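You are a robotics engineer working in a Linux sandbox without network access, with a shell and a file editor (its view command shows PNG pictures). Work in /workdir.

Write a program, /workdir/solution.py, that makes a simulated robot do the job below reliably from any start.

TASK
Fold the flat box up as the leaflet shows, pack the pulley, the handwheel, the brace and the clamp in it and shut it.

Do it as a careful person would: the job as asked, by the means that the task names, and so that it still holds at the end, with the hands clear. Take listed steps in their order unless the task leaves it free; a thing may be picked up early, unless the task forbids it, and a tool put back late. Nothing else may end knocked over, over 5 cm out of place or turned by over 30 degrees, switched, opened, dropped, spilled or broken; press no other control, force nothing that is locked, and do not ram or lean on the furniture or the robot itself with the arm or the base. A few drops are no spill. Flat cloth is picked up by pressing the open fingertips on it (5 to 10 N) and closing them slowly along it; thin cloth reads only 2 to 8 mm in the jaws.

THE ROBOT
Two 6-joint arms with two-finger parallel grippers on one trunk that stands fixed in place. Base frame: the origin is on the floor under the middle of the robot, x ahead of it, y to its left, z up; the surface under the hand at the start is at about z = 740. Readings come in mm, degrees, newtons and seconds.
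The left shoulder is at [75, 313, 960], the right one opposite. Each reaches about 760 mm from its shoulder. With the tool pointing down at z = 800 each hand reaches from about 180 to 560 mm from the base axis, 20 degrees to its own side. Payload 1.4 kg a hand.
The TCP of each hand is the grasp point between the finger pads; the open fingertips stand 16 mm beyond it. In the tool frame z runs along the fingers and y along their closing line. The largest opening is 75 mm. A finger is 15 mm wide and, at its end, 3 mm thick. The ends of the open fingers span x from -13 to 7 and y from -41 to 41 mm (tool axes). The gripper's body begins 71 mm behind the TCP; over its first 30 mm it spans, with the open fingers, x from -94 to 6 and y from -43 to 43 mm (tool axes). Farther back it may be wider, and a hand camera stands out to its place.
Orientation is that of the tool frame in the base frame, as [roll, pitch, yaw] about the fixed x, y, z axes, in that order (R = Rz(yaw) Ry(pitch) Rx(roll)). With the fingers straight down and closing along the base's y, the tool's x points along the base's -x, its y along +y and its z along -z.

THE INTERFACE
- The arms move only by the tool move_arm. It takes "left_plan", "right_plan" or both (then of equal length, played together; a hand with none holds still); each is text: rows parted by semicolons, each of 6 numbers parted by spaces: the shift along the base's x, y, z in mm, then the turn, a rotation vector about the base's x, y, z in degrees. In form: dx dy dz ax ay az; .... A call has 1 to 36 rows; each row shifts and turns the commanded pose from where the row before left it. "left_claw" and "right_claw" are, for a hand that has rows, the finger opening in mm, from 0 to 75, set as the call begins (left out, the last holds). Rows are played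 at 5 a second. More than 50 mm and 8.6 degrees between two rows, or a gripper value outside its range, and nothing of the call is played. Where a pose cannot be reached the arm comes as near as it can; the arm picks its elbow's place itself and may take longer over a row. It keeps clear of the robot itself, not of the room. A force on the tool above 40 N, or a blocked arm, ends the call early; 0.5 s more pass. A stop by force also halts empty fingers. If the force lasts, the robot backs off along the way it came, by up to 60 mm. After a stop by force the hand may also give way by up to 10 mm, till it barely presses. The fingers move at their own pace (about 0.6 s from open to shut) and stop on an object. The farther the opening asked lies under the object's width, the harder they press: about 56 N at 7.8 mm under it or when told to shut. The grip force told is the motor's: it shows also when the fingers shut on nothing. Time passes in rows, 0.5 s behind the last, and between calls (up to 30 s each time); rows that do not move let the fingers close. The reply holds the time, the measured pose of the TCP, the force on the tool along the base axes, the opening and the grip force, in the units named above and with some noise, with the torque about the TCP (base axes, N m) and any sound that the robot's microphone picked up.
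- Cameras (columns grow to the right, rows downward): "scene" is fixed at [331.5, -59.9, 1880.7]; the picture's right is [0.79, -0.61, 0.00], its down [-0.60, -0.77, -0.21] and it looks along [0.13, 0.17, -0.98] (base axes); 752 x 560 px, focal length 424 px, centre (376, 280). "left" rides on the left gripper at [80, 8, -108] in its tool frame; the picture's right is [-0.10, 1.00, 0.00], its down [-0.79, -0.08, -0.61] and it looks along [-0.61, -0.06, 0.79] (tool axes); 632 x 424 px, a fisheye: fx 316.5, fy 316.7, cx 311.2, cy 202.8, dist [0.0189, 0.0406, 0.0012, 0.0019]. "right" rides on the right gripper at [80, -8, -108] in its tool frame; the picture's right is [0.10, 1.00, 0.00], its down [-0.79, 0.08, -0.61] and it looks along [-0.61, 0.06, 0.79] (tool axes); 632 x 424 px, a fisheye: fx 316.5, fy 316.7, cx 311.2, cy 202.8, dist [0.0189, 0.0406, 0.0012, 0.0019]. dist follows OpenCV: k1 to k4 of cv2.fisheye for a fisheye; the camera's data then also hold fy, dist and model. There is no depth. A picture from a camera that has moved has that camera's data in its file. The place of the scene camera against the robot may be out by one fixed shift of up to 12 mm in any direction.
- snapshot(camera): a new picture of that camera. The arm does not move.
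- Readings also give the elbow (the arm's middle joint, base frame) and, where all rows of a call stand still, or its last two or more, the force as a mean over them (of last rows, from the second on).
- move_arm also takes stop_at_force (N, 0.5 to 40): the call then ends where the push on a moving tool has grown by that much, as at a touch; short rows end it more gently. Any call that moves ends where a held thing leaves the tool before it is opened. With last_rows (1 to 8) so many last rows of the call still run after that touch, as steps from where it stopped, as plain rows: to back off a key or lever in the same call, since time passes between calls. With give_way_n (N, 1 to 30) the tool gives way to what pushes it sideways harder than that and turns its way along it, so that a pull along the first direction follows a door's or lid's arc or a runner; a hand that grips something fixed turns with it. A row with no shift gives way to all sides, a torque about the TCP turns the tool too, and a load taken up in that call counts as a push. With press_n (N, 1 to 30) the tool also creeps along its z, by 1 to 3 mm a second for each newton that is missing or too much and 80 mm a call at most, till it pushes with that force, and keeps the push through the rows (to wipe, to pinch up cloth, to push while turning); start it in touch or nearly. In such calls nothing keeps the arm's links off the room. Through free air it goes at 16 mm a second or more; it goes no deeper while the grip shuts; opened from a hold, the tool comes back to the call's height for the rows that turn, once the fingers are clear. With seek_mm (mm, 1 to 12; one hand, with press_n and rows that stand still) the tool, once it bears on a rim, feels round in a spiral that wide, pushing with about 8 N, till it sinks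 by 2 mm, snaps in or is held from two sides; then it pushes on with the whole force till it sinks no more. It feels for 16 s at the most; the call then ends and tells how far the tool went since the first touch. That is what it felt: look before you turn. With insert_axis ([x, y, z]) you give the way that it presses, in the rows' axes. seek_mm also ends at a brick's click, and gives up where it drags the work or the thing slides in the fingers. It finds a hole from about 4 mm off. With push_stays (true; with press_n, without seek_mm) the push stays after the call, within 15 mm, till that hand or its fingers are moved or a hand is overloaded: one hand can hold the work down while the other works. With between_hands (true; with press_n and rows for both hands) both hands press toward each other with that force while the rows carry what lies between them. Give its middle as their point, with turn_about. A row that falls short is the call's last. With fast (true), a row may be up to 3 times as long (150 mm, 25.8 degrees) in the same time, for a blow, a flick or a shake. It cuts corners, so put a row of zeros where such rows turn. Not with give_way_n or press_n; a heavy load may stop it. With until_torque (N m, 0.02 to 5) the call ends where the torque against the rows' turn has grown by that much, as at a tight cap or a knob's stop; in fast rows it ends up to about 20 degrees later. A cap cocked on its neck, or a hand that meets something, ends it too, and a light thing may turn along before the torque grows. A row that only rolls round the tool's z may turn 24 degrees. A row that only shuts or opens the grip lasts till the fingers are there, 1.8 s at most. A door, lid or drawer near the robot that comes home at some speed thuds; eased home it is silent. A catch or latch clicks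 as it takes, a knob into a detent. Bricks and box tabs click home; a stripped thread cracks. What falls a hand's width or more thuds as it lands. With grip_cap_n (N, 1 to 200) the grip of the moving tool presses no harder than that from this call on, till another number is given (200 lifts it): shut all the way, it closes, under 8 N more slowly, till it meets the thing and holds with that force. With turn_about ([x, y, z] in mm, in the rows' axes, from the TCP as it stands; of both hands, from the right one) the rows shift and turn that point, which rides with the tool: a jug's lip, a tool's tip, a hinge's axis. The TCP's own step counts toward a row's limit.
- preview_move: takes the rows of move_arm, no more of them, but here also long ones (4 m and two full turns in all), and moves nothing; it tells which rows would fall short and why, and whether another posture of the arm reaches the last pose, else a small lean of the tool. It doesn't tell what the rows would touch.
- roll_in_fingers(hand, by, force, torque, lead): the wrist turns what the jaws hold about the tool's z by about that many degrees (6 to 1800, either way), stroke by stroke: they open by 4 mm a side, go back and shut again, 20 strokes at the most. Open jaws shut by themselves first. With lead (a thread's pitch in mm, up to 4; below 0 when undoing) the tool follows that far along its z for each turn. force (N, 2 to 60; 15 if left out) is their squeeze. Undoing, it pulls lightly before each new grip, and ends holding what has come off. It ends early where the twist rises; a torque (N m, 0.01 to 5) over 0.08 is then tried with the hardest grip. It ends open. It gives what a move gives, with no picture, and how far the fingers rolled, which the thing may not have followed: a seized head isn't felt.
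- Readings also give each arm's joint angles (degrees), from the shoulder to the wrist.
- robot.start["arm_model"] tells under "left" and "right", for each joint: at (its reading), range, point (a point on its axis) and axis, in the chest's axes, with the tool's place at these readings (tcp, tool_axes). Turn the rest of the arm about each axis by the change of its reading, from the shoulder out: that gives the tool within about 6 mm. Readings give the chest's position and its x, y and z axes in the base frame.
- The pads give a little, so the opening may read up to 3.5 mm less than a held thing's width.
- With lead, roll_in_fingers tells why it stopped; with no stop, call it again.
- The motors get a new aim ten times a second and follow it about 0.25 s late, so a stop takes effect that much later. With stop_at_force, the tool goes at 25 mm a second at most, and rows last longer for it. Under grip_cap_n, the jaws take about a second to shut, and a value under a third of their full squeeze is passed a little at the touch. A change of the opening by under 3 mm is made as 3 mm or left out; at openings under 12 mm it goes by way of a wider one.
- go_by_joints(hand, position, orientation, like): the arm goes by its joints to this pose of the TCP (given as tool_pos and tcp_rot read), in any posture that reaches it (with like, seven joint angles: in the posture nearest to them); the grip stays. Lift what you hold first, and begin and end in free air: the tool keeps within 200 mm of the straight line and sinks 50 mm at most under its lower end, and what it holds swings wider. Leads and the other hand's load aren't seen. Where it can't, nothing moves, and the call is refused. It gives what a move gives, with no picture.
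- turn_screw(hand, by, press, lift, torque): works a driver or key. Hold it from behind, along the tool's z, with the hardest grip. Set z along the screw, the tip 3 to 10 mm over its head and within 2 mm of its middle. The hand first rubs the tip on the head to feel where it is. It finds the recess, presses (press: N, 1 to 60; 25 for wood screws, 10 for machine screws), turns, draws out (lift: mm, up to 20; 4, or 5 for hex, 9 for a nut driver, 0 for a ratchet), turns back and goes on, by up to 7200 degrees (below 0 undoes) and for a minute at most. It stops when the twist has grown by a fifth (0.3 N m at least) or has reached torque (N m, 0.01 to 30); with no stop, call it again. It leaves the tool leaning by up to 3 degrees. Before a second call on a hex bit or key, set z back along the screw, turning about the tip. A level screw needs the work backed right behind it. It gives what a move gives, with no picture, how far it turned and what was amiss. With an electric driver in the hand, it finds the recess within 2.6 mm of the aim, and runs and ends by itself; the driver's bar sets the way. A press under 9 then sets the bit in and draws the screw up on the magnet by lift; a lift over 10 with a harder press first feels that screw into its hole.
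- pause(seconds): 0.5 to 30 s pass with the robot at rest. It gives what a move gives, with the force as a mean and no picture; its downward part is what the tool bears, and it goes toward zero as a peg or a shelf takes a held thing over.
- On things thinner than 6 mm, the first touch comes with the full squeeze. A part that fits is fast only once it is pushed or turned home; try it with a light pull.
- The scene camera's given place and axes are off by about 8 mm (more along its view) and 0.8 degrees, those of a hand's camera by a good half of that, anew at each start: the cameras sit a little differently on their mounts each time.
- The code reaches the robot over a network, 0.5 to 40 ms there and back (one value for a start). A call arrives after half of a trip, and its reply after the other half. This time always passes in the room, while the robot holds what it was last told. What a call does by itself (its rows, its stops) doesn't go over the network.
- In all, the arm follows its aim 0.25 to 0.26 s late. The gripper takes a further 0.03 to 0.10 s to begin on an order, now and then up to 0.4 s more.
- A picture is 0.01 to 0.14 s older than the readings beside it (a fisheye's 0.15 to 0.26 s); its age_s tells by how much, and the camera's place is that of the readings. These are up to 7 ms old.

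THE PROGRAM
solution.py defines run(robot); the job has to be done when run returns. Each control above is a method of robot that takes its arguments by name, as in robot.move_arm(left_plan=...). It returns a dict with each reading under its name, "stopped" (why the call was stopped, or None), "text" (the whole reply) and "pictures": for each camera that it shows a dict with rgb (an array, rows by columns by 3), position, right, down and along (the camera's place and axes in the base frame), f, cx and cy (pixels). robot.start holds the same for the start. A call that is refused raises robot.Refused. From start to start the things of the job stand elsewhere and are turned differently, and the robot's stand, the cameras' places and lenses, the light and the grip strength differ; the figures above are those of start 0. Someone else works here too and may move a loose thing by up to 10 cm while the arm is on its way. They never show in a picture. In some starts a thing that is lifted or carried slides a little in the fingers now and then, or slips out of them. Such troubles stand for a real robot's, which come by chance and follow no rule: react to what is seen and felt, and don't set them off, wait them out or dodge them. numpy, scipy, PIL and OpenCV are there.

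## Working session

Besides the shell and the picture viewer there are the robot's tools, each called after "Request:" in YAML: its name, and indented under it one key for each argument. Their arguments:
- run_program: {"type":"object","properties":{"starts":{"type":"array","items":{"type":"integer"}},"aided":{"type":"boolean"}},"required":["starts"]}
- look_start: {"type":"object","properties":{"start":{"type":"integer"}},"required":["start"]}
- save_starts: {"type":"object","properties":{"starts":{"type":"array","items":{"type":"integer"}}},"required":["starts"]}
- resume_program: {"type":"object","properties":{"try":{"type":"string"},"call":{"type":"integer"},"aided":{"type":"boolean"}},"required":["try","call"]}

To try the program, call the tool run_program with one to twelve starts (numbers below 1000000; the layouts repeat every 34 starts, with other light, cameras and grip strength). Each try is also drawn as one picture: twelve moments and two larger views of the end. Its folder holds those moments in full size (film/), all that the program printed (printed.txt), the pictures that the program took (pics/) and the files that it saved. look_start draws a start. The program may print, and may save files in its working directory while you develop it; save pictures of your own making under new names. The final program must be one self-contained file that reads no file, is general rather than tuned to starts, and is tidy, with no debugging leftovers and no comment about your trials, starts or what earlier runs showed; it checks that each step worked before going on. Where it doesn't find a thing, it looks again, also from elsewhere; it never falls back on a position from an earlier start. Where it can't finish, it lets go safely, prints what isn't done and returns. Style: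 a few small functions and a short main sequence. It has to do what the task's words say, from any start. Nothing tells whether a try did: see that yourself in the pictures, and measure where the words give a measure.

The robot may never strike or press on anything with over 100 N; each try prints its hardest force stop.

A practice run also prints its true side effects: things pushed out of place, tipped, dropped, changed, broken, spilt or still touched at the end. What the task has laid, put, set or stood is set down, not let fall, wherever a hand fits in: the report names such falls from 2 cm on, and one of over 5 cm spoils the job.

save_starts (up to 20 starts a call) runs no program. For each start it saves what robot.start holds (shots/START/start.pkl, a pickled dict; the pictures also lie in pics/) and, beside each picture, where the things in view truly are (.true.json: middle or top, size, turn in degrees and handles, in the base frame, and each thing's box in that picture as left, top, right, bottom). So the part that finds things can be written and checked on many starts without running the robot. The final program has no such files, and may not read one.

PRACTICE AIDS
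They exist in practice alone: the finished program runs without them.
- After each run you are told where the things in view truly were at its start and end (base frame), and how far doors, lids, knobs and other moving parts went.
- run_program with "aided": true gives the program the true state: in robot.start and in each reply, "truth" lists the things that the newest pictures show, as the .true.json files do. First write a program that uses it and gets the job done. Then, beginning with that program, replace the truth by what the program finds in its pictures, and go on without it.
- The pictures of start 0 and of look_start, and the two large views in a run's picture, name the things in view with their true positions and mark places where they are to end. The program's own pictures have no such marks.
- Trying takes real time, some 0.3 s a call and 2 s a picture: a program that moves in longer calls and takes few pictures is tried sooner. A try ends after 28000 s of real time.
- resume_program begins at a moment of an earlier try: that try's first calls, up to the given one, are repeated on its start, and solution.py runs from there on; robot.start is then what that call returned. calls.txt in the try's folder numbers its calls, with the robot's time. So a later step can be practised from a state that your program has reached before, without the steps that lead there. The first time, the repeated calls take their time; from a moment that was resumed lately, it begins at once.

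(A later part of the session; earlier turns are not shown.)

```bash
cd /workdir; ls dev | tr '\n' ' '; echo; wc -l dev/lib*.py; cat dev/lib0.py dev/lib1.py dev/lib2.py
```

```text
V.pkl V2.pkl armfit.py armfit2.py bundle.py common.py e1.py e10.py e11.py e12.py e13.py e14.py e15.py e2.py e20.py e21.py e22.py e23.py e24.py e25.py e26.py e27.py e28.py e29.py e3.py e30.py e31.py e32.py e33.py e34.py e4.py e5.py e6.py e7.py e8.py e9.py fit0.py grid.py kin.py l.sh last.sh lib0.py lib1.py lib2.py lib3.py lib4.py mk.sh montage.py old_crease.py old_crease3.py old_sweep.py prim.py t.py top.py 
   88 dev/lib0.py
   24 dev/lib1.py
   29 dev/lib2.py
   73 dev/lib3.py
  198 dev/lib4.py
  412 total
import numpy as np, cv2, pickle, time
_LOG = open('log.txt', 'w') if __name__ != '__main__' else None
def say(*a): print(*a, file=_LOG, flush=True)
from scipy.spatial.transform import Rotation as Rot
np.set_printoptions(precision=1, suppress=True, linewidth=200)
HANDS = ('left', 'right')
def rot(axis, deg):
    a = np.asarray(axis, float); return Rot.from_rotvec(a / np.linalg.norm(a) * np.radians(deg)).as_matrix()
def rpy(v): return Rot.from_euler('xyz', v, degrees=True).as_matrix()
def rvec(R): return np.degrees(Rot.from_matrix(R).as_rotvec())
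X, Y, Z = np.eye(3)
DOWN = np.diag([-1., 1., -1.])
def tool(yaw=0, tilt=0, roll=0):
    return rot(Z, yaw) @ rot(Y, -tilt) @ DOWN @ rot(Z, roll)
class Dev:
    def __init__(s, robot):
        s.r = robot; s.last = robot.start; s.n = 0; s.log = []
        s.cmd = {h: s.pose(h) for h in HANDS} if 'left_tool_pos' in s.last else {}
    def pose(s, h): return np.array(s.last[h + '_tool_pos'], float), rpy(s.last[h + '_tcp_rot'])
    def note(s, rep, tag=''):
        s.last = {**s.last, **rep}; s.n += 1; s.log.append((tag, {k: v for k, v in rep.items() if k != 'pictures'}, s.n, dict(s.cmd)))
    def resume(s, run, n):
        L = pickle.load(open('/workdir/runs/%s/log.pkl' % run, 'rb')); s.n = n
        for e in L:
            if e[2] <= n: s.cmd = dict(e[3]); s.last = {**s.last, **e[1]}; s.log.append(e)
    def show(s, h, tag=''):
        p, R = s.pose(h); c, C = s.cmd[h]
        say(s.n, tag, h[0], 'e', (p - c).round().astype(int), 'F', np.round(s.last[h + '_contact_force']).astype(int), 'w', s.last[h + '_gripper_width'], 'g', s.last[h + '_grip_force'], s.last['stopped'] or '', [l for l in s.last['text'].split('\n') if 'reach' in l or 'sound' in l or 'heard' in l] or '', angles(s) if 'truth' in s.last else '')
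    def path(s, ways, step=40, turn=8, hold=0, tag='', **kw):
        """ways: hand -> list of (p,R)"""
        K = max(len(w) for w in ways.values())
        rows = {h: [] for h in ways}
        for k in range(K):
            seg = {}
            for h, w in ways.items():
                p, R = w[min(k, len(w) - 1)]; p0, R0 = s.cmd[h]
                p = p0 if p is None else np.asarray(p, float); R = R0 if R is None else R
                seg[h] = np.r_[p - p0, rvec(R @ R0.T)]; s.cmd[h] = (p, R)
            n = max(1, *[int(np.ceil(max(np.linalg.norm(d[:3]) / step, np.linalg.norm(d[3:]) / turn) - 1e-6)) for d in seg.values()])
            for h in ways: rows[h] += [seg[h] / n] * n
        for h in ways: rows[h] += [np.zeros(6)] * hold
        N = len(rows[h])
        for i in range(0, N, 36):
            a = {h + '_plan': '; '.join(' '.join('%.3f' % v for v in r) for r in rows[h][i:i + 36]) for h in ways}
            rep = s.r.move_arm(**a, **kw); s.note(rep, tag)
            if rep['stopped'] or 'out of reach' in rep['text']:
                for h in ways: s.show(h, tag + ' STOP')
                for h in ways: s.cmd[h] = s.pose(h)
                return rep
        for h in ways: s.show(h, tag)
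        return rep
    def go(s, h, p=None, R=None, claw=None, **kw):
        if claw is not None: kw[h + '_claw'] = claw
        return s.path({h: [(p, R)]}, **kw)
    def by(s, h, d, **kw): return s.go(h, s.cmd[h][0] + np.asarray(d, float), **kw)
    def snap(s, cam, tag=''):
        rep = s.r.snapshot(camera=cam); s.note(rep, 'snap ' + cam + ' ' + tag); return rep
    def save(s): pickle.dump(s.log, open('log.pkl', 'wb'))
def ik(h, p, R):
    """joint angles (6) and smallest margin to limits"""
    m = 1 if h == 'left' else -1
    W = np.asarray(p, float) - R @ [44, 0, 166.3] - [60, 300 * m, 960]
    a = np.arctan2(W[1], W[0]); L = rot(Z, -np.degrees(a)) @ R
    z = L[:, 2]; s5 = np.arcsin(np.clip(z[1], -1, 1)); t = np.arctan2(z[0], -z[2])
    r = np.hypot(W[0], W[1]) - 20 - 74 * np.sin(t); zz = W[2] + 74 * np.cos(t)
    l1, l2 = 264., np.hypot(245, 60); D = np.hypot(r, zz)
    c = (D * D - l1 * l1 - l2 * l2) / (2 * l1 * l2)
    e = np.arccos(np.clip(c, -1, 1))
    q2 = np.arctan2(r, zz) - np.arctan2(l2 * np.sin(e), l1 + l2 * np.cos(e))
    q3 = e + np.arctan2(60, 245); q4 = np.pi - t - q2 - q3
    B = (rot(Y, -np.degrees(t)) @ rot(X, np.degrees(s5)) @ DOWN).T @ L
    q6 = np.arctan2(B[1, 0], B[0, 0])
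    q = np.degrees([-m * a, q2, q3, q4, np.pi / 2 + m * s5, -m * q6])
    lo = np.array([-148, -88, 16, -88, 2, -118]); hi = np.array([173, 118, 175, 88, 178, 118])
    return q, min(np.min(q - lo), np.min(hi - q), (l1 + l2 - D) * (1 if c > 1 else 10))
def things(d): return {t['name']: t for t in d.last['truth']}
def angles(d): return {n[9:]: t['now'] for n, t in things(d).items() if 'now' in t and abs(t['now']) > 1.5}
class Box:
    def __init__(s, d):
        T = things(d); b = T['flat box']; s.c = np.array([*b['centre'][:2], 740.]); s.yaw = b['yaw']
        M = {'right side': (96.5, 0), 'left side': (-96.5, 0), 'front wall': (0, -84), 'back wall': (0, 84)}
        P = [(complex(*v), complex(*T['flat box ' + n]['pivot'][:2])) for n, v in M.items() if 'flat box ' + n in T] + [(0, complex(*s.c[:2]))]
        if len(P) > 3:
            P = np.array(P); m = P.mean(0); e = np.sum((P[:, 1] - m[1]) * np.conj(P[:, 0] - m[0])); e /= abs(e); c = m[1] - e * m[0]
            s.yaw = np.degrees(np.angle(e)); s.c = np.array([c.real, c.imag, 740.])
        s.R = rot(Z, s.yaw)
    def __call__(s, x, y, z): return s.c + s.R @ [x, y, z]
def tip(p, R, y=0): return np.asarray(p, float) - R @ [0, y, 16]
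CAL = {'left': (np.array([0, .4, 1.2, -1.9, .7, 2.3]), np.array([-1.8, -3.1, -.1, .4, -1.1, .4, -1.2, -.3])),
       'right': (np.array([.3, -.1, .2, -2.7, .4, 2.4]), np.array([-7.3, -2.7, -5.1, -.2, -.4, -.7, -3.5, -.2]))}
KJ = np.array([400, 400, 400, 18, 18, 18.]) / 1.2
def fk(h, q, e=np.zeros(8)):
    m = 1 if h == 'left' else -1
    R = Rot.from_rotvec(np.radians([e[3], e[4], 0])).as_matrix() @ rot(Z, -m * q[0]); p = np.array([60, 300. * m, 919]) + e[:3] + R @ [20, 0, 41]
    R = R @ rot(Y, q[1]); p = p + R @ [0, 0, 264 + e[5]]
    R = R @ rot(Y, q[2] - 90); p = p + R @ [245 + e[6], 0, 60]
    R = R @ rot(Y, q[3] - 90); p = p + R @ [0, 0, -74 - e[7]]
    R = R @ rot(X, m * (q[4] - 90)) @ rot(Z, m * q[5]) @ DOWN
    return p + R @ [44, 0, 166.3], R
def true_of(h, p, R): return fk(h, ik(h, p, R)[0] + CAL[h][0], CAL[h][1])
def jac(h, q, pt=(0, 0, 16)):
    f = lambda q: (lambda p, R: p + R @ pt)(*fk(h, q))
    return np.array([(f(q + 0.01 * e) - f(q)) / np.radians(0.01) / 1e3 for e in np.eye(6)]).T
def cmd_of(h, p, R, F=(0, 0, 0), pt=(0, 0, 16)):
    c, C = np.array(p, float), R
    for _ in range(3):
        t, T = true_of(h, c, C); c, C = c + p - t, R @ T.T @ C
    q = ik(h, c, C)[0]
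    return fk(h, q + np.degrees(jac(h, q, pt).T @ np.asarray(F, float) / KJ))
def at(h, pt, R, F=(0, 0, 0), y=0): return cmd_of(h, tip(pt + 0.11 * np.asarray(F) - 1.5 * Z, R, y), R, F, (0, y, 16))
def where(d, B, h):
    p, R = true_of(h, *d.pose(h)); return B.R.T @ (p + R @ [0, 0, 16] - B.c)
def show(s, h, tag=''):
    p, R = true_of(h, *s.pose(h)); B = s.B; t = B.R.T @ (p + R @ [0, 0, 16] - B.c)
    extra = [l.strip()[:150] for l in s.last['text'].split('\n') if 'reach' in l or 'sound' in l.lower() or 'heard' in l or 'click' in l]
    A = angles(s); ch = {k: v for k, v in A.items() if abs(v - s.A.get(k, 0)) > 1}; s.A.update(ch)
    say(s.n, tag, h[0], 'tip', t.round().astype(int), 'F', np.round(-B.R.T @ s.last[h + '_contact_force']).astype(int), 'w', s.last[h + '_gripper_width'], 'g', round(s.last[h + '_grip_force']), (s.last['stopped'] or '')[:80], extra or '', ch or '')
Dev.show = show; Dev.A = {}
def look(d):
    d.snap('scene'); d.B = Box(d); say('   box', d.B.c[:2], round(d.B.yaw, 1), 'tilt', things(d)['flat box']['tilt']); return d.B
LO = np.array([-148, -88, 16, -88, 2, -118]) + 3; HI = np.array([173, 118, 175, 88, 178, 118]) - 3
def transit(d, h, pose, claw=None, z=860, tag='transit'):
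    def rise(p, R): return [np.clip(ik(h, p + k * max(z - p[2], 0) * Z, R)[0], LO, HI) for k in (1 / 3, 2 / 3, 1)] if p[2] < z else [np.clip(ik(h, p, R)[0], LO, HI)]
    a, b = rise(*d.cmd[h]), rise(*pose)[::-1]
    n = int(np.abs(b[0] - a[-1]).max() / 6) + 1
    way = [fk(h, q) for q in a + [a[-1] + (b[0] - a[-1]) * k / n for k in range(1, n)] + b] + [pose]
    kw = {h + '_claw': claw, 'grip_cap_n': 200} if claw is not None else {}
    d.path({h: way}, step=48, turn=8.4, tag=tag, **kw)
def home(d, h):
    m = 1 if h == 'left' else -1
    transit(d, h, (np.array([250, 500. * m, 940]), tool(30 * m)), tag='home')
def margin(h, poses): return min(ik(h, *p)[1] for p in poses)
def mv(d, h, poses, claw=None, **k):
    if claw is not None: k[h + '_claw'] = claw
    return d.path({h: poses}, **k)
def drag(d, B, goal):
    R = tool(0); a = B(0, 40, 3); b = a + np.r_[goal - B.c[:2], 0]; e = (b - a) / np.linalg.norm(b - a)
    transit(d, 'right', at('right', a + 15 * Z, R), 75)
    mv(d, 'right', [at('right', a, R), at('right', a, R, -9 * Z)], step=6, hold=1, tag='press')
    mv(d, 'right', [at('right', p, R, -9 * Z + 5 * e) for p in (a, (a + b) / 2, b)] + [at('right', b, R, -9 * Z)], step=12, hold=1, tag='drag')
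    mv(d, 'right', [at('right', b, R), at('right', b + 40 * Z, R)], step=12, tag='lift')
```

```bash
cd /workdir; cat dev/lib3.py dev/lib4.py; cat dev/e34.py; cat dev/mk.sh dev/l.sh
```

```text
def pin(d, h, P, yaw, F=18, w=60, tmin=0):
    for t in range(tmin, 50, 5):
        R = tool(yaw, t)
        if margin(h, [at(h, P, R, -F * Z), at(h, P + 60 * Z, R)]) > 12: break
    transit(d, h, at(h, P + 25 * Z, R), w)
    mv(d, h, [at(h, P, R)] + [at(h, P, R, -F * k / 3 * Z) for k in (1, 2, 3)], step=8, tag='pin')
    return lambda: mv(d, h, [at(h, P, R), at(h, P + 70 * Z, R)], step=15, tag='unpin up ')
def ear(d, h, sx, sy, r=41, z=27, top=144):
    B = Box(d); u = sx * B.R[:, 0]; v = sy * B.R[:, 1]; sg = sx * sy; best = None
    for side in (86,):
        T = rot(np.cross(u, Z), side - 90); H = B(sx * 96.5, sy * 81, 1.5); n = T @ Z
        for k in (90, -90):
            for t0, lam in [(a, b) for a in (0, 15, 30) for b in (0, 10, -10, 20, -20)]:
                def P(th, zz=z, t=None, T=T, H=H, n=n, k=k, lam=lam): return at(h, H + zz * n + r * rot(n, sg * th) @ v, rot(n, sg * (th if t is None else t)) @ T @ rot(u, lam) @ tool(B.yaw + k))
                Q = [ik(h, *P(th, zz, max(th, t0))) for th, zz in [(0, 75)] + [(t, z) for t in range(0, top + 1, 36)]]
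                m = min(q[1] for q in Q); sc = min(m, 4) - t0 / 30 - abs(lam) / 20
                if best is None or sc > best[0]: best = (sc, m, lam, t0, P)
    _, m, side, t0, P = best; say('ear', sx, sy, 'lam', side, 't0', t0, 'margin', round(m))
    out = 5 * u; sh = lambda p, o: (p[0] + o, p[1])
    transit(d, h, sh(P(0, 70, t0), out), 60)
    mv(d, h, [sh(P(0, z, t0), out), P(0, z, t0)], step=14, tag=' up ')
    mv(d, h, [P(t0, z, t0)], 0, hold=3, tag=' up ')
    mv(d, h, [P(t) for t in np.linspace(t0, top, 17)[1:]], hold=1, tag='twist'); wait(d)
    mv(d, h, [P(t) for t in np.linspace(top, 80, 8)[1:]], tag=' up ')
    mv(d, h, [P(80), P(80, 80)], 30, step=15, tag=' up ')
def flip(R, h):
    return max((R, R @ rot(Z, 180)), key=lambda R: R[0, 0] * -1 + (1 if h == 'left' else -1) * R[1, 0])
def hold_side(d, B, h, sx, y, lean):
    R = rot(B.R[:, 0], lean) @ flip(tool(B.yaw + 90), h)
    G = lambda dz=0, F=(0, 0, 0), dx=0: at(h, B(sx * (96.5 + dx), y, 19 + dz), R, B.R @ F)
    transit(d, h, G(60, dx=12), 60); mv(d, h, [G(0, dx=12), G()], step=14, tag='down'); mv(d, h, [G()], 0, hold=3, tag='grip')
    return G
def wait(d, t=10): d.note(d.r.pause(seconds=t))
def turn(d, h, hx, hy, ang, th0, top, r=33):
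    B = Box(d); u = rot(Z, ang) @ B.R[:, 0]; v = np.cross(Z, u); H = B(hx, hy, 1.5); best = None
    for k in (90, -90):
        for lam in (0, 10, -10, 20, -20, 30, -30):
            R0 = rot(u, lam) @ tool(B.yaw + ang + k)
            def P(th, r=r, phi=None, fz=0, R0=R0): return at(h, H + r * rot(v, -th) @ u, rot(v, -(th - 90 if phi is None else phi)) @ R0, -fz * Z)
            m = margin(h, [P(80, 90, -3), P(80), P(top)]); sc = min(m, 4) - abs(lam) / 20
            if best is None or sc > best[0]: best = (sc, m, lam, P)
    _, m, lam, P = best; say('turn', hx, hy, 'lam', lam, 'margin', round(m))
    transit(d, h, P((th0 + 90) / 2, 90, -3), 60); mv(d, h, [P(th0, r, -3)], step=14, tag=' up '); mv(d, h, [P(82, r, -5)], 0, hold=3, tag=' up ')
    mv(d, h, [P(t, r, None, 2) for t in np.linspace(90, top, 8)], hold=1, tag='turn'); wait(d)
    e = .64 * (top - 10)
    mv(d, h, [P(t) for t in np.linspace(top, max(e, 85), 6)], tag=' up '); mv(d, h, [P(e, r, -3), P(e, 100, -3)], 30, step=15, tag=' up ')
def roll(d, h='left'):
    B = look(d); G = hold_side(d, B, 'right', 1, 50, -30)
    def P(y, z, lean, w=0, fy=0, fz=0, x=0):
        R = rot(B.R[:, 0], lean) @ flip(tool(B.yaw), h); s = np.sign(R[:, 1] @ B.R[:, 1])
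        return at(h, B(x, y, z), R, B.R @ [0, fy, fz], y=s * w / 2)
    transit(d, h, P(-205, 30, 50), 0)
    mv(d, 'right', [G(35)], step=12, tag=' up ')
    mv(d, h, [P(-205, 6, 55), P(-160, 6, 55)], step=12, tag=' up ')
    mv(d, 'right', [G(0), G(0, (0, -3, -16))], step=12, tag=' up '); B = look(d)
    mv(d, h, [P(-130, 9, 55, 0, 3, 1)], step=10, tag='wedge')
    arc = lambda t, r=44: P(-84 - r * np.cos(t) - 5 * np.sin(t), 1.5 + r * np.sin(t) - 3 * np.cos(t), 55 - 5 * t, 0, 7 * np.sin(t), 4 * np.cos(t))
    mv(d, h, [arc(t) for t in np.radians([15, 30, 45, 60, 75, 90])], step=10, hold=1, tag='sweep'); wait(d); B = look(d)
    def top(wall, a, r, lean, w, f, fy=0):
        wall, a = np.radians([wall, a]); n = np.array([np.sin(a), np.cos(a)])
        q = np.array([-84 - 48.5 * np.cos(wall) - r * np.cos(a), 4 + 48.5 * np.sin(wall) + r * np.sin(a)]) - 3 * n
        return P(*q, lean, w, f * n[0] + fy, f * n[1])
    mv(d, h, [P(-104, 50, 50, 0, 2), top(65, 70, 42, 50, 0, 1)], step=10, tag='slide')
    mv(d, h, [top(70, 75, 42, 45, 62, 1)], 62, hold=1, tag='open')
    mv(d, h, [top(90, 95, 42, 45, 62, 4), top(90, 120, 41, 42, 62, 6), top(88, 145, 39, 38, 62, 6)], step=8, tag='top')
    mv(d, h, [top(82, 160, 38, 34, 62, 6), top(78, 177, 37, 28, 52, 6)], 52, step=8, tag='over')
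    mv(d, h, [top(78, 200, 36, 18, 42, 7, 2)], 42, step=8, tag='down')
    mv(d, h, [top(80, 225, 35, 10, 33, 7, 5)], 33, step=8, tag='down'); d.snap('right')
    if d.last['left_contact_force'][2] < 25:
        mv(d, h, [P(-66, 22, 3, 22, 2, -4)], 22, step=8, tag='close')
        mv(d, h, [P(-76, 20, 0, 10, 0, -4)], 0, step=8, hold=3, tag='pinch'); d.snap('right'); d.snap('left'); say(angles(d))
        mv(d, h, [P(-61, 20, 0, 40)], 40, hold=3, tag='open');
    mv(d, h, [P(-61, 90, 0, 40)], tag='up'); home(d, h); mv(d, 'right', [G(0), G(80)], 40, tag=' up '); home(d, 'right'); look(d); say(angles(d))
# panel: parent, point on hinge (flat coordinates), direction in which the panel extends
HINGE = {'front': ('floor', (0, -84), (0, -1)), 'top': ('front', (0, -132.5), (0, -1)), 'inner': ('top', (0, -139), (0, -1)),
         'back': ('floor', (0, 84), (0, 1)), 'lid': ('back', (0, 132), (0, 1)), 'flap': ('lid', (0, 290), (0, 1))}
for s_, n_ in ((1, 'R'), (-1, 'L')):
    HINGE.update({'side' + n_: ('floor', (96.5 * s_, 0), (s_, 0)), 'wing' + n_: ('lid', (93.5 * s_, 200), (s_, 0)),
                  'fear' + n_: ('side' + n_, (120 * s_, -81), (0, -1)), 'bear' + n_: ('side' + n_, (120 * s_, 81), (0, 1))})
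TRUE = {'front': 'front wall', 'top': 'wall top', 'inner': 'inner wall', 'back': 'back wall', 'lid': 'lid', 'flap': 'lid flap', 'sideR': 'right side', 'sideL': 'left side',
        'wingR': 'right lid wing', 'wingL': 'left lid wing', 'fearR': 'right front ear', 'fearL': 'left front ear', 'bearR': 'right back ear', 'bearL': 'left back ear'}
def folds(d):
    T = things(d); return {k: T['flat box ' + v]['now'] for k, v in TRUE.items() if 'flat box ' + v in T}
def frame(B, name, A):
    """(origin, R): flat coordinates (z=0 at mid thickness) -> base"""
    if name == 'floor': return B(0, 0, 1.5), B.R
    par, H, u = HINGE[name]; o, R = frame(B, par, A); H = np.r_[H, 0]
    Q = rot(np.cross(np.r_[u, 0], Z), A.get(name, 0))
    return o + R @ (H - Q @ H), R @ Q
def grip(h, B, name, A, pt, ax, k, F=(0, 0, 0), back=0, tiltn=0):
    """face grip with the fingertips at flat point pt, tool z along in-plane direction ax (deg), closing along k*normal"""
    o, R = frame(B, name, A); z = rot(Z, ax) @ X; y = k * Z
    T = R @ rot(np.cross(z, Z), tiltn) @ np.c_[np.cross(y, z), y, z]
    return at(h, o + R @ np.r_[pt, 0][:3] - back * T[:, 2] + 1.5 * Z, T, F)
def hold_front(d, B, h='left', lean=40, x=0, F=12):
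    R = rot(B.R[:, 0], lean) @ flip(tool(B.yaw), h)
    P = lambda y, z, f=0: at(h, B(x, y, z), R, -f * Z)
    transit(d, h, P(-50, 75), 0); mv(d, h, [P(-10, 25), P(-10, 3)] + [P(-10, 3, F * k / 3) for k in (1, 2, 3)], step=10, tag='pin')
def pin_wall(d, B, h='left', lean=40, F=12):
    R = rot(B.R[:, 0], lean) @ flip(tool(B.yaw + 90), h)
    P = lambda z, f=0: at(h, B(0, -80, z), R, -f * Z)
    transit(d, h, P(80), 60); mv(d, h, [P(52)] + [P(52, F * k / 3) for k in (1, 2, 3)], step=10, tag='pin')
    return lambda: mv(d, h, [P(52), P(110)], step=15, tag=' up ')
def best_of(h, options, poses):
    S = [(min(margin(h, poses(*o)), 8) - i * .01, o) for i, o in enumerate(options)]; m, o = max(S); say('   choose', o, 'margin', round(m)); return o
def pin_floor(d, B, h='left', lean=40, F=14, y=-15):
    R = rot(B.R[:, 0], lean) @ flip(tool(B.yaw + 90), h)
    P = lambda y, z, f=0: at(h, B(0, y, z), R, -f * Z)
    transit(d, h, P(y - 10, 75), 60); mv(d, h, [P(y, 3)] + [P(y, 3, F * k / 3) for k in (1, 2, 3)], step=10, tag='pin')
    return lambda: mv(d, h, [P(y, 3), P(y - 20, 90)], step=15, tag=' up ')
def wing(d, B, h, sx, top=155):
    n = 'wingR' if sx > 0 else 'wingL'; d.snap('scene'); A = {**d.F, **folds(d)}; d.F = A; w0 = A[n]
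    G = lambda k, ax, g, w, back=0, a=None: grip(h, B, n, {**A, 'back': A['back'] + g, n: w}, (sx * 119, 252), ax, k, back=back)
    k, ax, g = best_of(h, [(k, ax, g) for g in (0, 10, -10, 20, 30) for ax in (-90, -100, -80, -110, -70) for k in (1, -1)], lambda k, ax, g: [G(k, ax, 0, w0, 45), G(k, ax, 0, 92, 45)] + [G(k, ax, g, w) for w in np.linspace(w0, top, 5)])
    transit(d, h, G(k, ax, 0, w0, 45), 50, z=930); mv(d, h, [G(k, ax, 0, w0)], step=14, tag=' up '); mv(d, h, [G(k, ax, 0, w0)], 0, hold=3, tag='grip')
    mv(d, h, [G(k, ax, g, w) for w in np.linspace(w0, top, 16)], hold=1, tag='twist'); wait(d); d.snap('scene'); say(folds(d))
    mv(d, h, [G(k, ax, g * (w - 92) / (top - 92), w) for w in np.linspace(top, 92, 8)], tag=' up ')
    mv(d, h, [G(k, ax, 0, 92), G(k, ax, 0, 92, 45)], 24, step=15, tag='off')
def scissor(d, h, hx, hy, ang, L, z0=60, lam=22, F=16, wend=17, extra=((12, 14),)):
    B = Box(d); u = rot(Z, ang) @ B.R[:, 0]; v = np.cross(Z, u); H = B(hx, hy, 0); a = L + 6
    def P(k, lean, z, phi, w, f=0):
        R0 = rot(u, lean) @ tool(B.yaw + ang + k); s = np.sign(R0[:, 1] @ u)
        return at(h, H - a * u + z * Z, rot(v, -phi) @ R0, -f * Z, y=-s * w / 2)
    o = best_of(h, [(k, l) for l in (0, 10, -10, 20, -20) for k in (90, -90)], lambda *o: [P(*o, z0, 0, 75), P(*o, 3, lam, 50, F), P(*o, 3, lam, 17, F)])
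    transit(d, h, P(*o, z0, 0, 75), 75)
    mv(d, h, [P(*o, 10, 0, 75), P(*o, 3, 0, 75)] + [P(*o, 3, 0, 75, F * k / 3) for k in (1, 2, 3)], step=10, tag='pin')
    for phi, w in ((0, 63), (5, a + 7), (lam, a + 4), (lam, a - 6), (lam, a - 16), (lam, wend), *extra):
        mv(d, h, [P(*o, 3, phi, w, F)], w, step=4, turn=5, tag='sc')
    wait(d); d.snap('scene'); say(folds(d))
    for phi, w in ((lam, 35), (lam, 55), (0, 70)): mv(d, h, [P(*o, 3, phi, w, F / 2)], w, step=8, tag=' up ')
    mv(d, h, [P(*o, 3, 0, 70), P(*o, z0 + 10, 0, 70)], step=12, tag='off')
def bite(d, hx, hy, ang, L, name, h='right', F=21):
    B = Box(d); u = rot(Z, ang) @ B.R[:, 0]; H = B(hx, hy, 0); v = np.cross(Z, u); yaw = B.yaw + ang
    def pose(x, z, phi, y, fx=0, fz=0, yf=None):
        R = rot(v, -phi) @ R0; F = fx * u + fz * Z
        return cmd_of(h, tip(H + x * u + (z - .5) * Z + .11 * F, R, s * y), R, F, (0, s * (y if yf is None else yf), 16))
    opts = []
    for lean in (0, -10, 10, -20, 20, -30, 30):
        for k in (90, -90):
            R0 = rot(u, lean) @ tool(yaw + k); s = np.sign(R0[:, 1] @ u); a = L - 71
            m = margin(h, [pose(a, 15, -5, -37.5), pose(a, 3, 22, -30, -2, -F)])
            opts.append((min(m, 5) - abs(lean) / 30 + m / 1e3, m, lean, k, R0, s))
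    _, m, lean, k, R0, s = max(opts, key=lambda o: o[0]); say(name, 'margin', round(m), 'lean', lean, k)
    W = lambda: d.last[h + '_gripper_width']; G = lambda: d.last[h + '_grip_force']
    def finger(y):
        p, R = true_of(h, *d.pose(h)); return (p + R @ [0, s * y * W() / 2, 16] - H) @ u
    def go(poses, claw=None, **k):
        Dev.show = lambda *a: None; mv(d, h, poses, claw, **k); Dev.show = show
        if d.last['stopped']: say(d.n, d.last['stopped'][:70])
    st = lambda: '%.0f/%.0f/%.0f/%.0f/%.0f' % (finger(-1), W(), G(), d.last[h + '_contact_force'][2], folds(d).get(name, -9))
    def pinned(phi, w, fx=-7): return pose(a, z, phi, -w / 2, fx, -F)
    def level(): return z - np.clip((F + 3 - d.last[h + '_contact_force'][2]) / 3, -2, 2)
    gap, phi, z = 3.5, -4, 3
    transit(d, h, pose(L + gap, 20, phi, 37.5), 75); d.snap(h)
    for attempt in range(5):
        x = L + gap; a = x - 75
        go([pose(x, 15, phi, 37.5), pose(x, 4, phi, 37.5), pose(x, 0, phi, 37.5, 0, -2)] + [pose(a, 3, phi, -37.5, 0, -f, -22) for f in (9, 16)], step=6); a0, b0 = finger(-1), finger(1)
        go([pose(a, 3, phi, -(75 - j) / 2, -1, -16, -26) for j in np.linspace(0, 7, 9)], 55, grip_cap_n=10); say('  pinch', st())
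        if G() > 4: break
        if b0 - finger(1) < 8: phi += 1.2; gap -= 1
        else: phi -= 1; gap += 2
        go([pose(a, 3, -2, -30, 0, -6), pose(a, 3, -2, -30), pose(a, 20, -2, -37.5)], 75, grip_cap_n=200, step=8)
    a = finger(-1) + 1; out = []
    def step(p, dw, claw, cap, fx, n=4):
        nonlocal phi, z
        w = W(); go([pinned(phi + (p - phi) * j, w - dw * j, fx) for j in np.linspace(0, 1, n + 1)[1:]], np.clip(w - claw, 0, 75), grip_cap_n=cap); phi = p; z = level(); out.append(st())
    for k, p in enumerate((4, 10, 16)):
        step(p, 1, (5, 8)[k % 2], 15, -7)
        if G() < 2 or d.last['stopped']: break
    wait(d); out.append(st())
    go([pinned(phi - 6, 70, -2), pose(a, 3, phi - 8, -37.5), pose(a, 25, 0, -37.5)], 75, grip_cap_n=200, step=8); out.append(st()); say('  lift', *out)
def push(d, hx, hy, ang, L, name, h='right', lam=15, top=115, H0=6):
    B = Box(d); u = rot(Z, ang) @ B.R[:, 0]; H = B(hx, hy, 1.5); v = np.cross(Z, u); th0 = folds(d)[name]
    def P(k, lean, lam, th, f=0, out=0, dz=0):
        R0 = rot(u, lean) @ tool(B.yaw + ang + k); s = np.sign(R0[:, 1] @ u); t = np.radians(th)
        phi = np.interp(th, [0, 45, 90, 120], [-lam, -lam, -5, 5]); R = rot(v, -phi) @ R0
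        e = H + L * (np.cos(t) * u + np.sin(t) * Z) + (1.5 + out) * u
        deep = np.interp(th, [0, 30, 90, 120], [0, 14, 14, 12]); p = e + deep * R[:, 2] + dz * Z
        if th > 90: p = H + (L - 13) * (np.cos(t) * u + np.sin(t) * Z) + 1.5 * u
        p[2] = max(p[2], 742.5)
        return at(h, p, R, -f * u, y=s * 25)
    o = best_of(h, [(k, l, m) for m in (lam, 10, 5) for l in (0, 10, -10, 20, -20) for k in (90, -90)], lambda *o: [P(*o, th0, 0, 10, 30), P(*o, th0), P(*o, top, 5)])
    transit(d, h, P(*o, th0, 0, 10, 25), 50); mv(d, h, [P(*o, th0, 0, 10, -8), P(*o, th0, 0, 0, -8)], step=10, tag='down')
    mv(d, h, [P(*o, th0, H0, 0, -8)], step=8, tag='load')
    for ths in ((20, 30), (45, 60), (75, 90, 100, top)): mv(d, h, [P(*o, t, H0) for t in ths if t > th0], step=4, turn=4, tag='push')
    wait(d); mv(d, h, [P(*o, 90), P(*o, 55), P(*o, 55, 0, 0, 45)], step=12, tag='off')
def pin_at(d, h, x, y, lean, F=20, ang=90):
    B = Box(d); R = rot(B.R[:, 0], lean) @ flip(tool(B.yaw + ang), h); P = lambda z, f=0: at(h, B(x, y, z), R, -f * Z)
    transit(d, h, P(75), 70); mv(d, h, [P(10), P(3)] + [P(3, F * k / 3) for k in (1, 2, 3)], step=10, tag='pin')
    return lambda: mv(d, h, [P(3), P(80)], step=15, tag=' up ')

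def lidpt(a, b, s, off=4):
    a, g = np.radians([a, a + b]); return 84 + 48 * np.cos(a) + s * np.cos(g) + off * np.sin(g), 1.5 + 48 * np.sin(a) + s * np.sin(g) - off * np.cos(g)
def close_lid(d, h='right', x=45):
    B = look(d); A = folds(d); G0 = hold_side(d, B, 'left', 1, -50, 45); mv(d, 'left', [G0(0, (0, 0, -15))], step=8, tag='hold'); B = look(d); f = A['flap']
    G = lambda k, ax, a, b, back=0: grip(h, B, 'flap', dict(back=a, lid=b, flap=f - (a + b) / 8), (20, 305), ax, k, back=back)
    o = best_of(h, [(k, ax) for ax in (-90, -100, -80, -110, -70) for k in (1, -1)], lambda *o: [G(*o, 0, 0, 50), G(*o, 25, 22), G(*o, 10, 10, 50)])
    transit(d, h, G(*o, 0, 0, 50), 30); mv(d, h, [G(*o, 0, 0)], step=14, tag=' up '); mv(d, h, [G(*o, 0, 0)], 0, hold=3, tag='grip')
    mv(d, h, [G(*o, 25 * t, 22 * t) for t in np.linspace(0, 1, 7)], hold=1, tag='raise'); wait(d)
    mv(d, h, [G(*o, 18, 15), G(*o, 11, 10)], tag=' up '); mv(d, h, [G(*o, 11, 10), G(*o, 11, 10, 50)], 30, step=14, tag='off')
    def P(k, t, y, z, lean, fy=0, fz=0): return at(h, B(x, y, z), rot(B.R[:, 1], t) @ rot(B.R[:, 0], -lean) @ tool(B.yaw + k), B.R @ [0, fy, fz])
    o = best_of(h, [(k, t) for t in (0, 10, 20, 30) for k in (0, 180)], lambda *o: [P(*o, 330, 90, 50), P(*o, 320, 12, 55), P(*o, *lidpt(60, 45, 130), 50), P(*o, *lidpt(90, 20, 38), 60), P(*o, *lidpt(90, 90, 60), 30)])
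    transit(d, h, P(*o, 335, 90, 50), 0); mv(d, h, [P(*o, 330, 14, 55), P(*o, 255, 14, 55)], step=14, tag='under')
    mv(d, h, [P(*o, *lidpt(a, .8 * a, 130), 55, -1.5 * np.sin(np.radians(1.8 * a)), 1) for a in range(20, 61, 8)], step=14, tag='sweep')
    mv(d, h, [P(*o, *lidpt(a, b, s), 58, -f) for a, b, s, f in ((65, 35, 100, 2), (75, 25, 70, 3), (85, 20, 45, 5), (90, 25, 38, 7))], step=10, hold=1, tag='slide'); d.snap('scene'); say(folds(d))
    d.o = o; return P, o, G0
def remember(d):
    look0 = d.snap
    def snap(cam, tag=''):
        old = things(d); r = look0(cam); d.last['truth'] = list({**old, **things(d)}.values()); return r
    d.snap = snap
def shut(d, h='right', x=0):
    B = look(d); A = folds(d); a0, b0 = A['back'], A['lid']
    R = rot(B.R[:, 0], 45) @ flip(tool(B.yaw + 90), 'left'); Q = lambda y, z, f=0: at('left', B(0, y, z), R, -f * Z)
    transit(d, 'left', Q(-125, 60), 75); mv(d, 'left', [Q(-100, 12), Q(-94, 6), Q(-94, 6, 5), Q(-94, 6, 10)], step=10, tag='fence')
    def P(k, t, y, z, lean, fy=0, fz=0): return at(h, B(x, y, z), rot(B.R[:, 1], t) @ rot(B.R[:, 0], -lean) @ tool(B.yaw + k), B.R @ [0, fy, fz])
    y0, z0 = lidpt(a0, b0, 135)
    o = best_of(h, [(k, t) for t in (0, 10, 20, 30) for k in (0, 180)], lambda *o: [P(*o, y0 + 70, z0 + 20, 55), P(*o, *lidpt(75, 10, 105), 55), P(*o, *lidpt(90, 20, 38), 58), P(*o, *lidpt(90, 90, 60), 30)])
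    transit(d, h, P(*o, y0 + 70, z0 + 20, 55), 0); mv(d, h, [P(*o, y0 + 20, z0, 55)], step=14, tag='behind')
    mv(d, h, [P(*o, *lidpt(a, b, s), 58, -f) for a, b, s, f in ((a0, b0, 135, 0), (57, max(b0, 5), 105, 1), (60, max(b0, 6), 60, 1), (65, max(b0, 7), 25, 2), (78, max(b0, 8), 25, 4), (90, 14, 28, 5), (90, 25, 36, 6))], step=10, hold=1, tag='slide'); B = look(d)
    for b, lean, fy, fz in ((35, 55, -6, -3), (45, 52, -6, -4), (55, 48, -6, -5), (65, 44, -5, -6), (73, 40, -5, -6), (81, 36, -4, -7), (90, 32, -3, -9)):
        mv(d, h, [P(*o, *lidpt(90, b, 42), lean, fy, fz)], step=4, hold=1, tag='fold')
    d.snap('left'); say(folds(d)); return P, o, Q
def remember(d):
    note = d.note
    def note2(rep, tag=''):
        old = things(d); note(rep, tag); d.last['truth'] = list({**old, **things(d)}.values())
    d.note = note2
def raise_lid(d, h='right', top=70):
    B = look(d); A = folds(d); up = pin_floor(d, B); B = look(d); f = A['flap']
    G = lambda k, ax, g, back=0: grip(h, B, 'flap', dict(back=.8 * g, lid=.2 * g, flap=f), (0, 305), ax, k, back=back)
    o = best_of(h, [(k, ax) for ax in (-90, -100, -80, -110, -70) for k in (1, -1)], lambda *o: [G(*o, 0, 50), G(*o, top), G(*o, top / 2, 50)])
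    transit(d, h, G(*o, 0, 50), 30); mv(d, h, [G(*o, 0)], step=14, tag=' up '); mv(d, h, [G(*o, 0)], 0, hold=3, tag='grip')
    mv(d, h, [G(*o, top * t) for t in np.linspace(0, 1, 9)], hold=1, tag='raise'); wait(d)
    mv(d, h, [G(*o, top * .75), G(*o, top / 2)], tag=' up '); mv(d, h, [G(*o, top / 2), G(*o, top / 2, 50)], 30, step=14, tag='off'); up(); home(d, 'left'); home(d, h)
def shut(d, h='right', x=0):
    B = look(d); A = folds(d); a0, b0 = A['back'], A['lid']
    def Q(y, z, lean, w=0, fy=0, fz=0):
        R = rot(B.R[:, 0], lean) @ flip(tool(B.yaw), 'left'); s = np.sign(R[:, 1] @ B.R[:, 1])
        return at('left', B(0, y, z), R, B.R @ [0, fy, fz], y=s * w / 2)
    transit(d, 'left', Q(-125, 60, 45), 0); mv(d, 'left', [Q(-100, 12, 45), Q(-92, 3, 45), Q(-92, 3, 45, 0, 0, -5), Q(-92, 3, 45, 0, 0, -10)], step=10, tag='fence')
    def P(k, t, y, z, lean, fy=0, fz=0): return at(h, B(x, y, z), rot(B.R[:, 1], t) @ rot(B.R[:, 0], -lean) @ tool(B.yaw + k), B.R @ [0, fy, fz])
    y0, z0 = lidpt(a0, b0, 135)
    o = best_of(h, [(k, t) for t in (0, 10, 20, 30) for k in (0, 180)], lambda *o: [P(*o, y0 + 70, z0 + 20, 55), P(*o, *lidpt(75, 10, 105), 55), P(*o, *lidpt(90, 20, 38), 58), P(*o, *lidpt(90, 90, 60), 30)])
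    transit(d, h, P(*o, y0 + 70, z0 + 20, 55), 0); mv(d, h, [P(*o, y0 + 20, z0, 55)], step=14, tag='behind')
    mv(d, h, [P(*o, *lidpt(a, b, s), 58, -f) for a, b, s, f in ((a0, b0, 135, 0), (57, max(b0, 5), 105, 1), (60, max(b0, 6), 60, 1), (65, max(b0, 7), 25, 2), (78, max(b0, 8), 25, 4), (90, 14, 28, 5), (90, 25, 36, 6))], step=10, hold=1, tag='slide'); B = look(d); need(folds(d)['back'] > 80, 'back')
    mv(d, h, [P(*o, *lidpt(90, b, 42), lean, fy, fz) for b, lean, fy, fz in ((35, 55, -6, -3), (45, 52, -6, -4), (55, 50, -6, -5), (65, 50, -5, -6), (70, 50, -2, -6))], step=4, hold=1, tag='fold')
    B = look(d); say(folds(d))
    mv(d, 'left', [Q(-92, 3, 45), Q(-130, 60, 40), Q(-100, 150, 30)], step=20, tag=' up ')
    mv(d, 'left', [Q(-50, 135, 28, 75), Q(-47, 99, 28, 75, 0, -1.5)], 75, step=10, tag='take')
    mv(d, h, [P(*o, 60, 80, 50), P(*o, 110, 70, 50), P(*o, 105, 38, 50)], step=14, tag='round'); B = look(d); say(folds(d))
    need(folds(d)['lid'] > 60, 'lid'); mv(d, h, [P(*o, 90, 38, 50, -1)], step=8, tag='rear')
    for y, z, lean, f in ((-40, 93, 8, 0), (-20, 84, 5, 1), (-8, 80, 5, 4), (4, 76, 5, 7)):
        d.path({'left': [Q(y, z, lean, 75, f, -2)], h: [P(*o, 88, 38, 50, -max(f, 1))]}, step=6, hold=1, tag='die')
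    d.snap('scene'); B = look(d); say(folds(d))
    need(folds(d)['flap'] > 93, 'flap'); mv(d, 'left', [Q(2, 68, 3, 75, 7, -3), Q(0, 60, 2, 75, 6, -5)], step=4, hold=1, tag='tuck')
    d.path({'left': [Q(-25, 62, 0, 75, -1, -4)], h: [P(*o, 88, 38, 50, -1)]}, step=6, tag='out')
    mv(d, 'left', [Q(-30, 50, 0, 75, 0, -8), Q(-30, 47, 0, 75, 0, -12)], step=4, hold=1, tag='home!'); wait(d); look(d); say(folds(d))
    mv(d, 'left', [Q(-30, 52, 0, 75), Q(-30, 110, 0, 75)], step=8, tag='off'); mv(d, h, [P(*o, 120, 45, 50), P(*o, 140, 120, 40)], step=12, tag='off')
    home(d, 'left'); home(d, h); look(d); say(folds(d)); wait(d, 30); d.snap('scene'); say(folds(d))
class Fail(Exception): pass
def need(ok, what):
    if not ok: say('FAIL', what); raise Fail(what)
def stand_lid(d, h='right', x=0):
    B = look(d); up = pin_floor(d, B, y=-22, lean=45); B = look(d)
    def P(k, t, y, z, lean, fy=0, fz=0): return at(h, B(x, y, z), rot(B.R[:, 1], t) @ rot(B.R[:, 0], -lean) @ tool(B.yaw + k), B.R @ [0, fy, fz])
    o = best_of(h, [(k, t) for t in (0, 10, 20, 30) for k in (0, 180)], lambda *o: [P(*o, 350, 60, 50), P(*o, 330, 6, 55), P(*o, *lidpt(75, 10, 105), 55), P(*o, *lidpt(90, 20, 38), 58)])
    transit(d, h, P(*o, 350, 60, 50), 0); mv(d, h, [P(*o, 335, 7, 55), P(*o, 302, 7, 55), P(*o, 300, 7, 55, -2)], step=14, tag='under')
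    mv(d, h, [P(*o, *lidpt(a, b, s), 55, -f) for a, b, s, f in ((8, 0, 163, 2), (18, 0, 158, 2), (30, 2, 145, 2), (45, 4, 132, 1))], step=10, tag='rise')
    mv(d, h, [P(*o, *lidpt(a, b, s), 55, -f) for a, b, s, f in ((60, 7, 120, 1), (75, 10, 105, 2), (85, 15, 75, 3), (90, 20, 55, 4), (90, 35, 55, 5))], step=10, hold=1, tag='slide'); wait(d)
    mv(d, h, [P(*o, *lidpt(a, b, s), 55) for a, b, s in ((80, 12, 70), (65, 8, 110), (52, 6, 135))] + [P(*o, 290, 140, 50)], step=14, tag='back'); up(); home(d, 'left'); home(d, h); look(d); say(folds(d))
def run(robot):
    d = Dev(robot); d.resume('063_start5', 417); d.B = B = Box(d); h = 'right'; remember(d)
    try: stand_lid(d); shut(d)
    except Fail: pass
    d.save()
cd /workdir; cat dev/lib0.py dev/lib1.py dev/lib2.py dev/lib3.py dev/lib4.py "$@" > solution.py
sh /workdir/dev/last.sh ${1:-100} ${2:-0} 220 | sed 's/  */ /g' | grep -v -e transit -e ' up ' -e ' home ' | tr -d "'" | sed -z 's/ *\n A / A/g'
```

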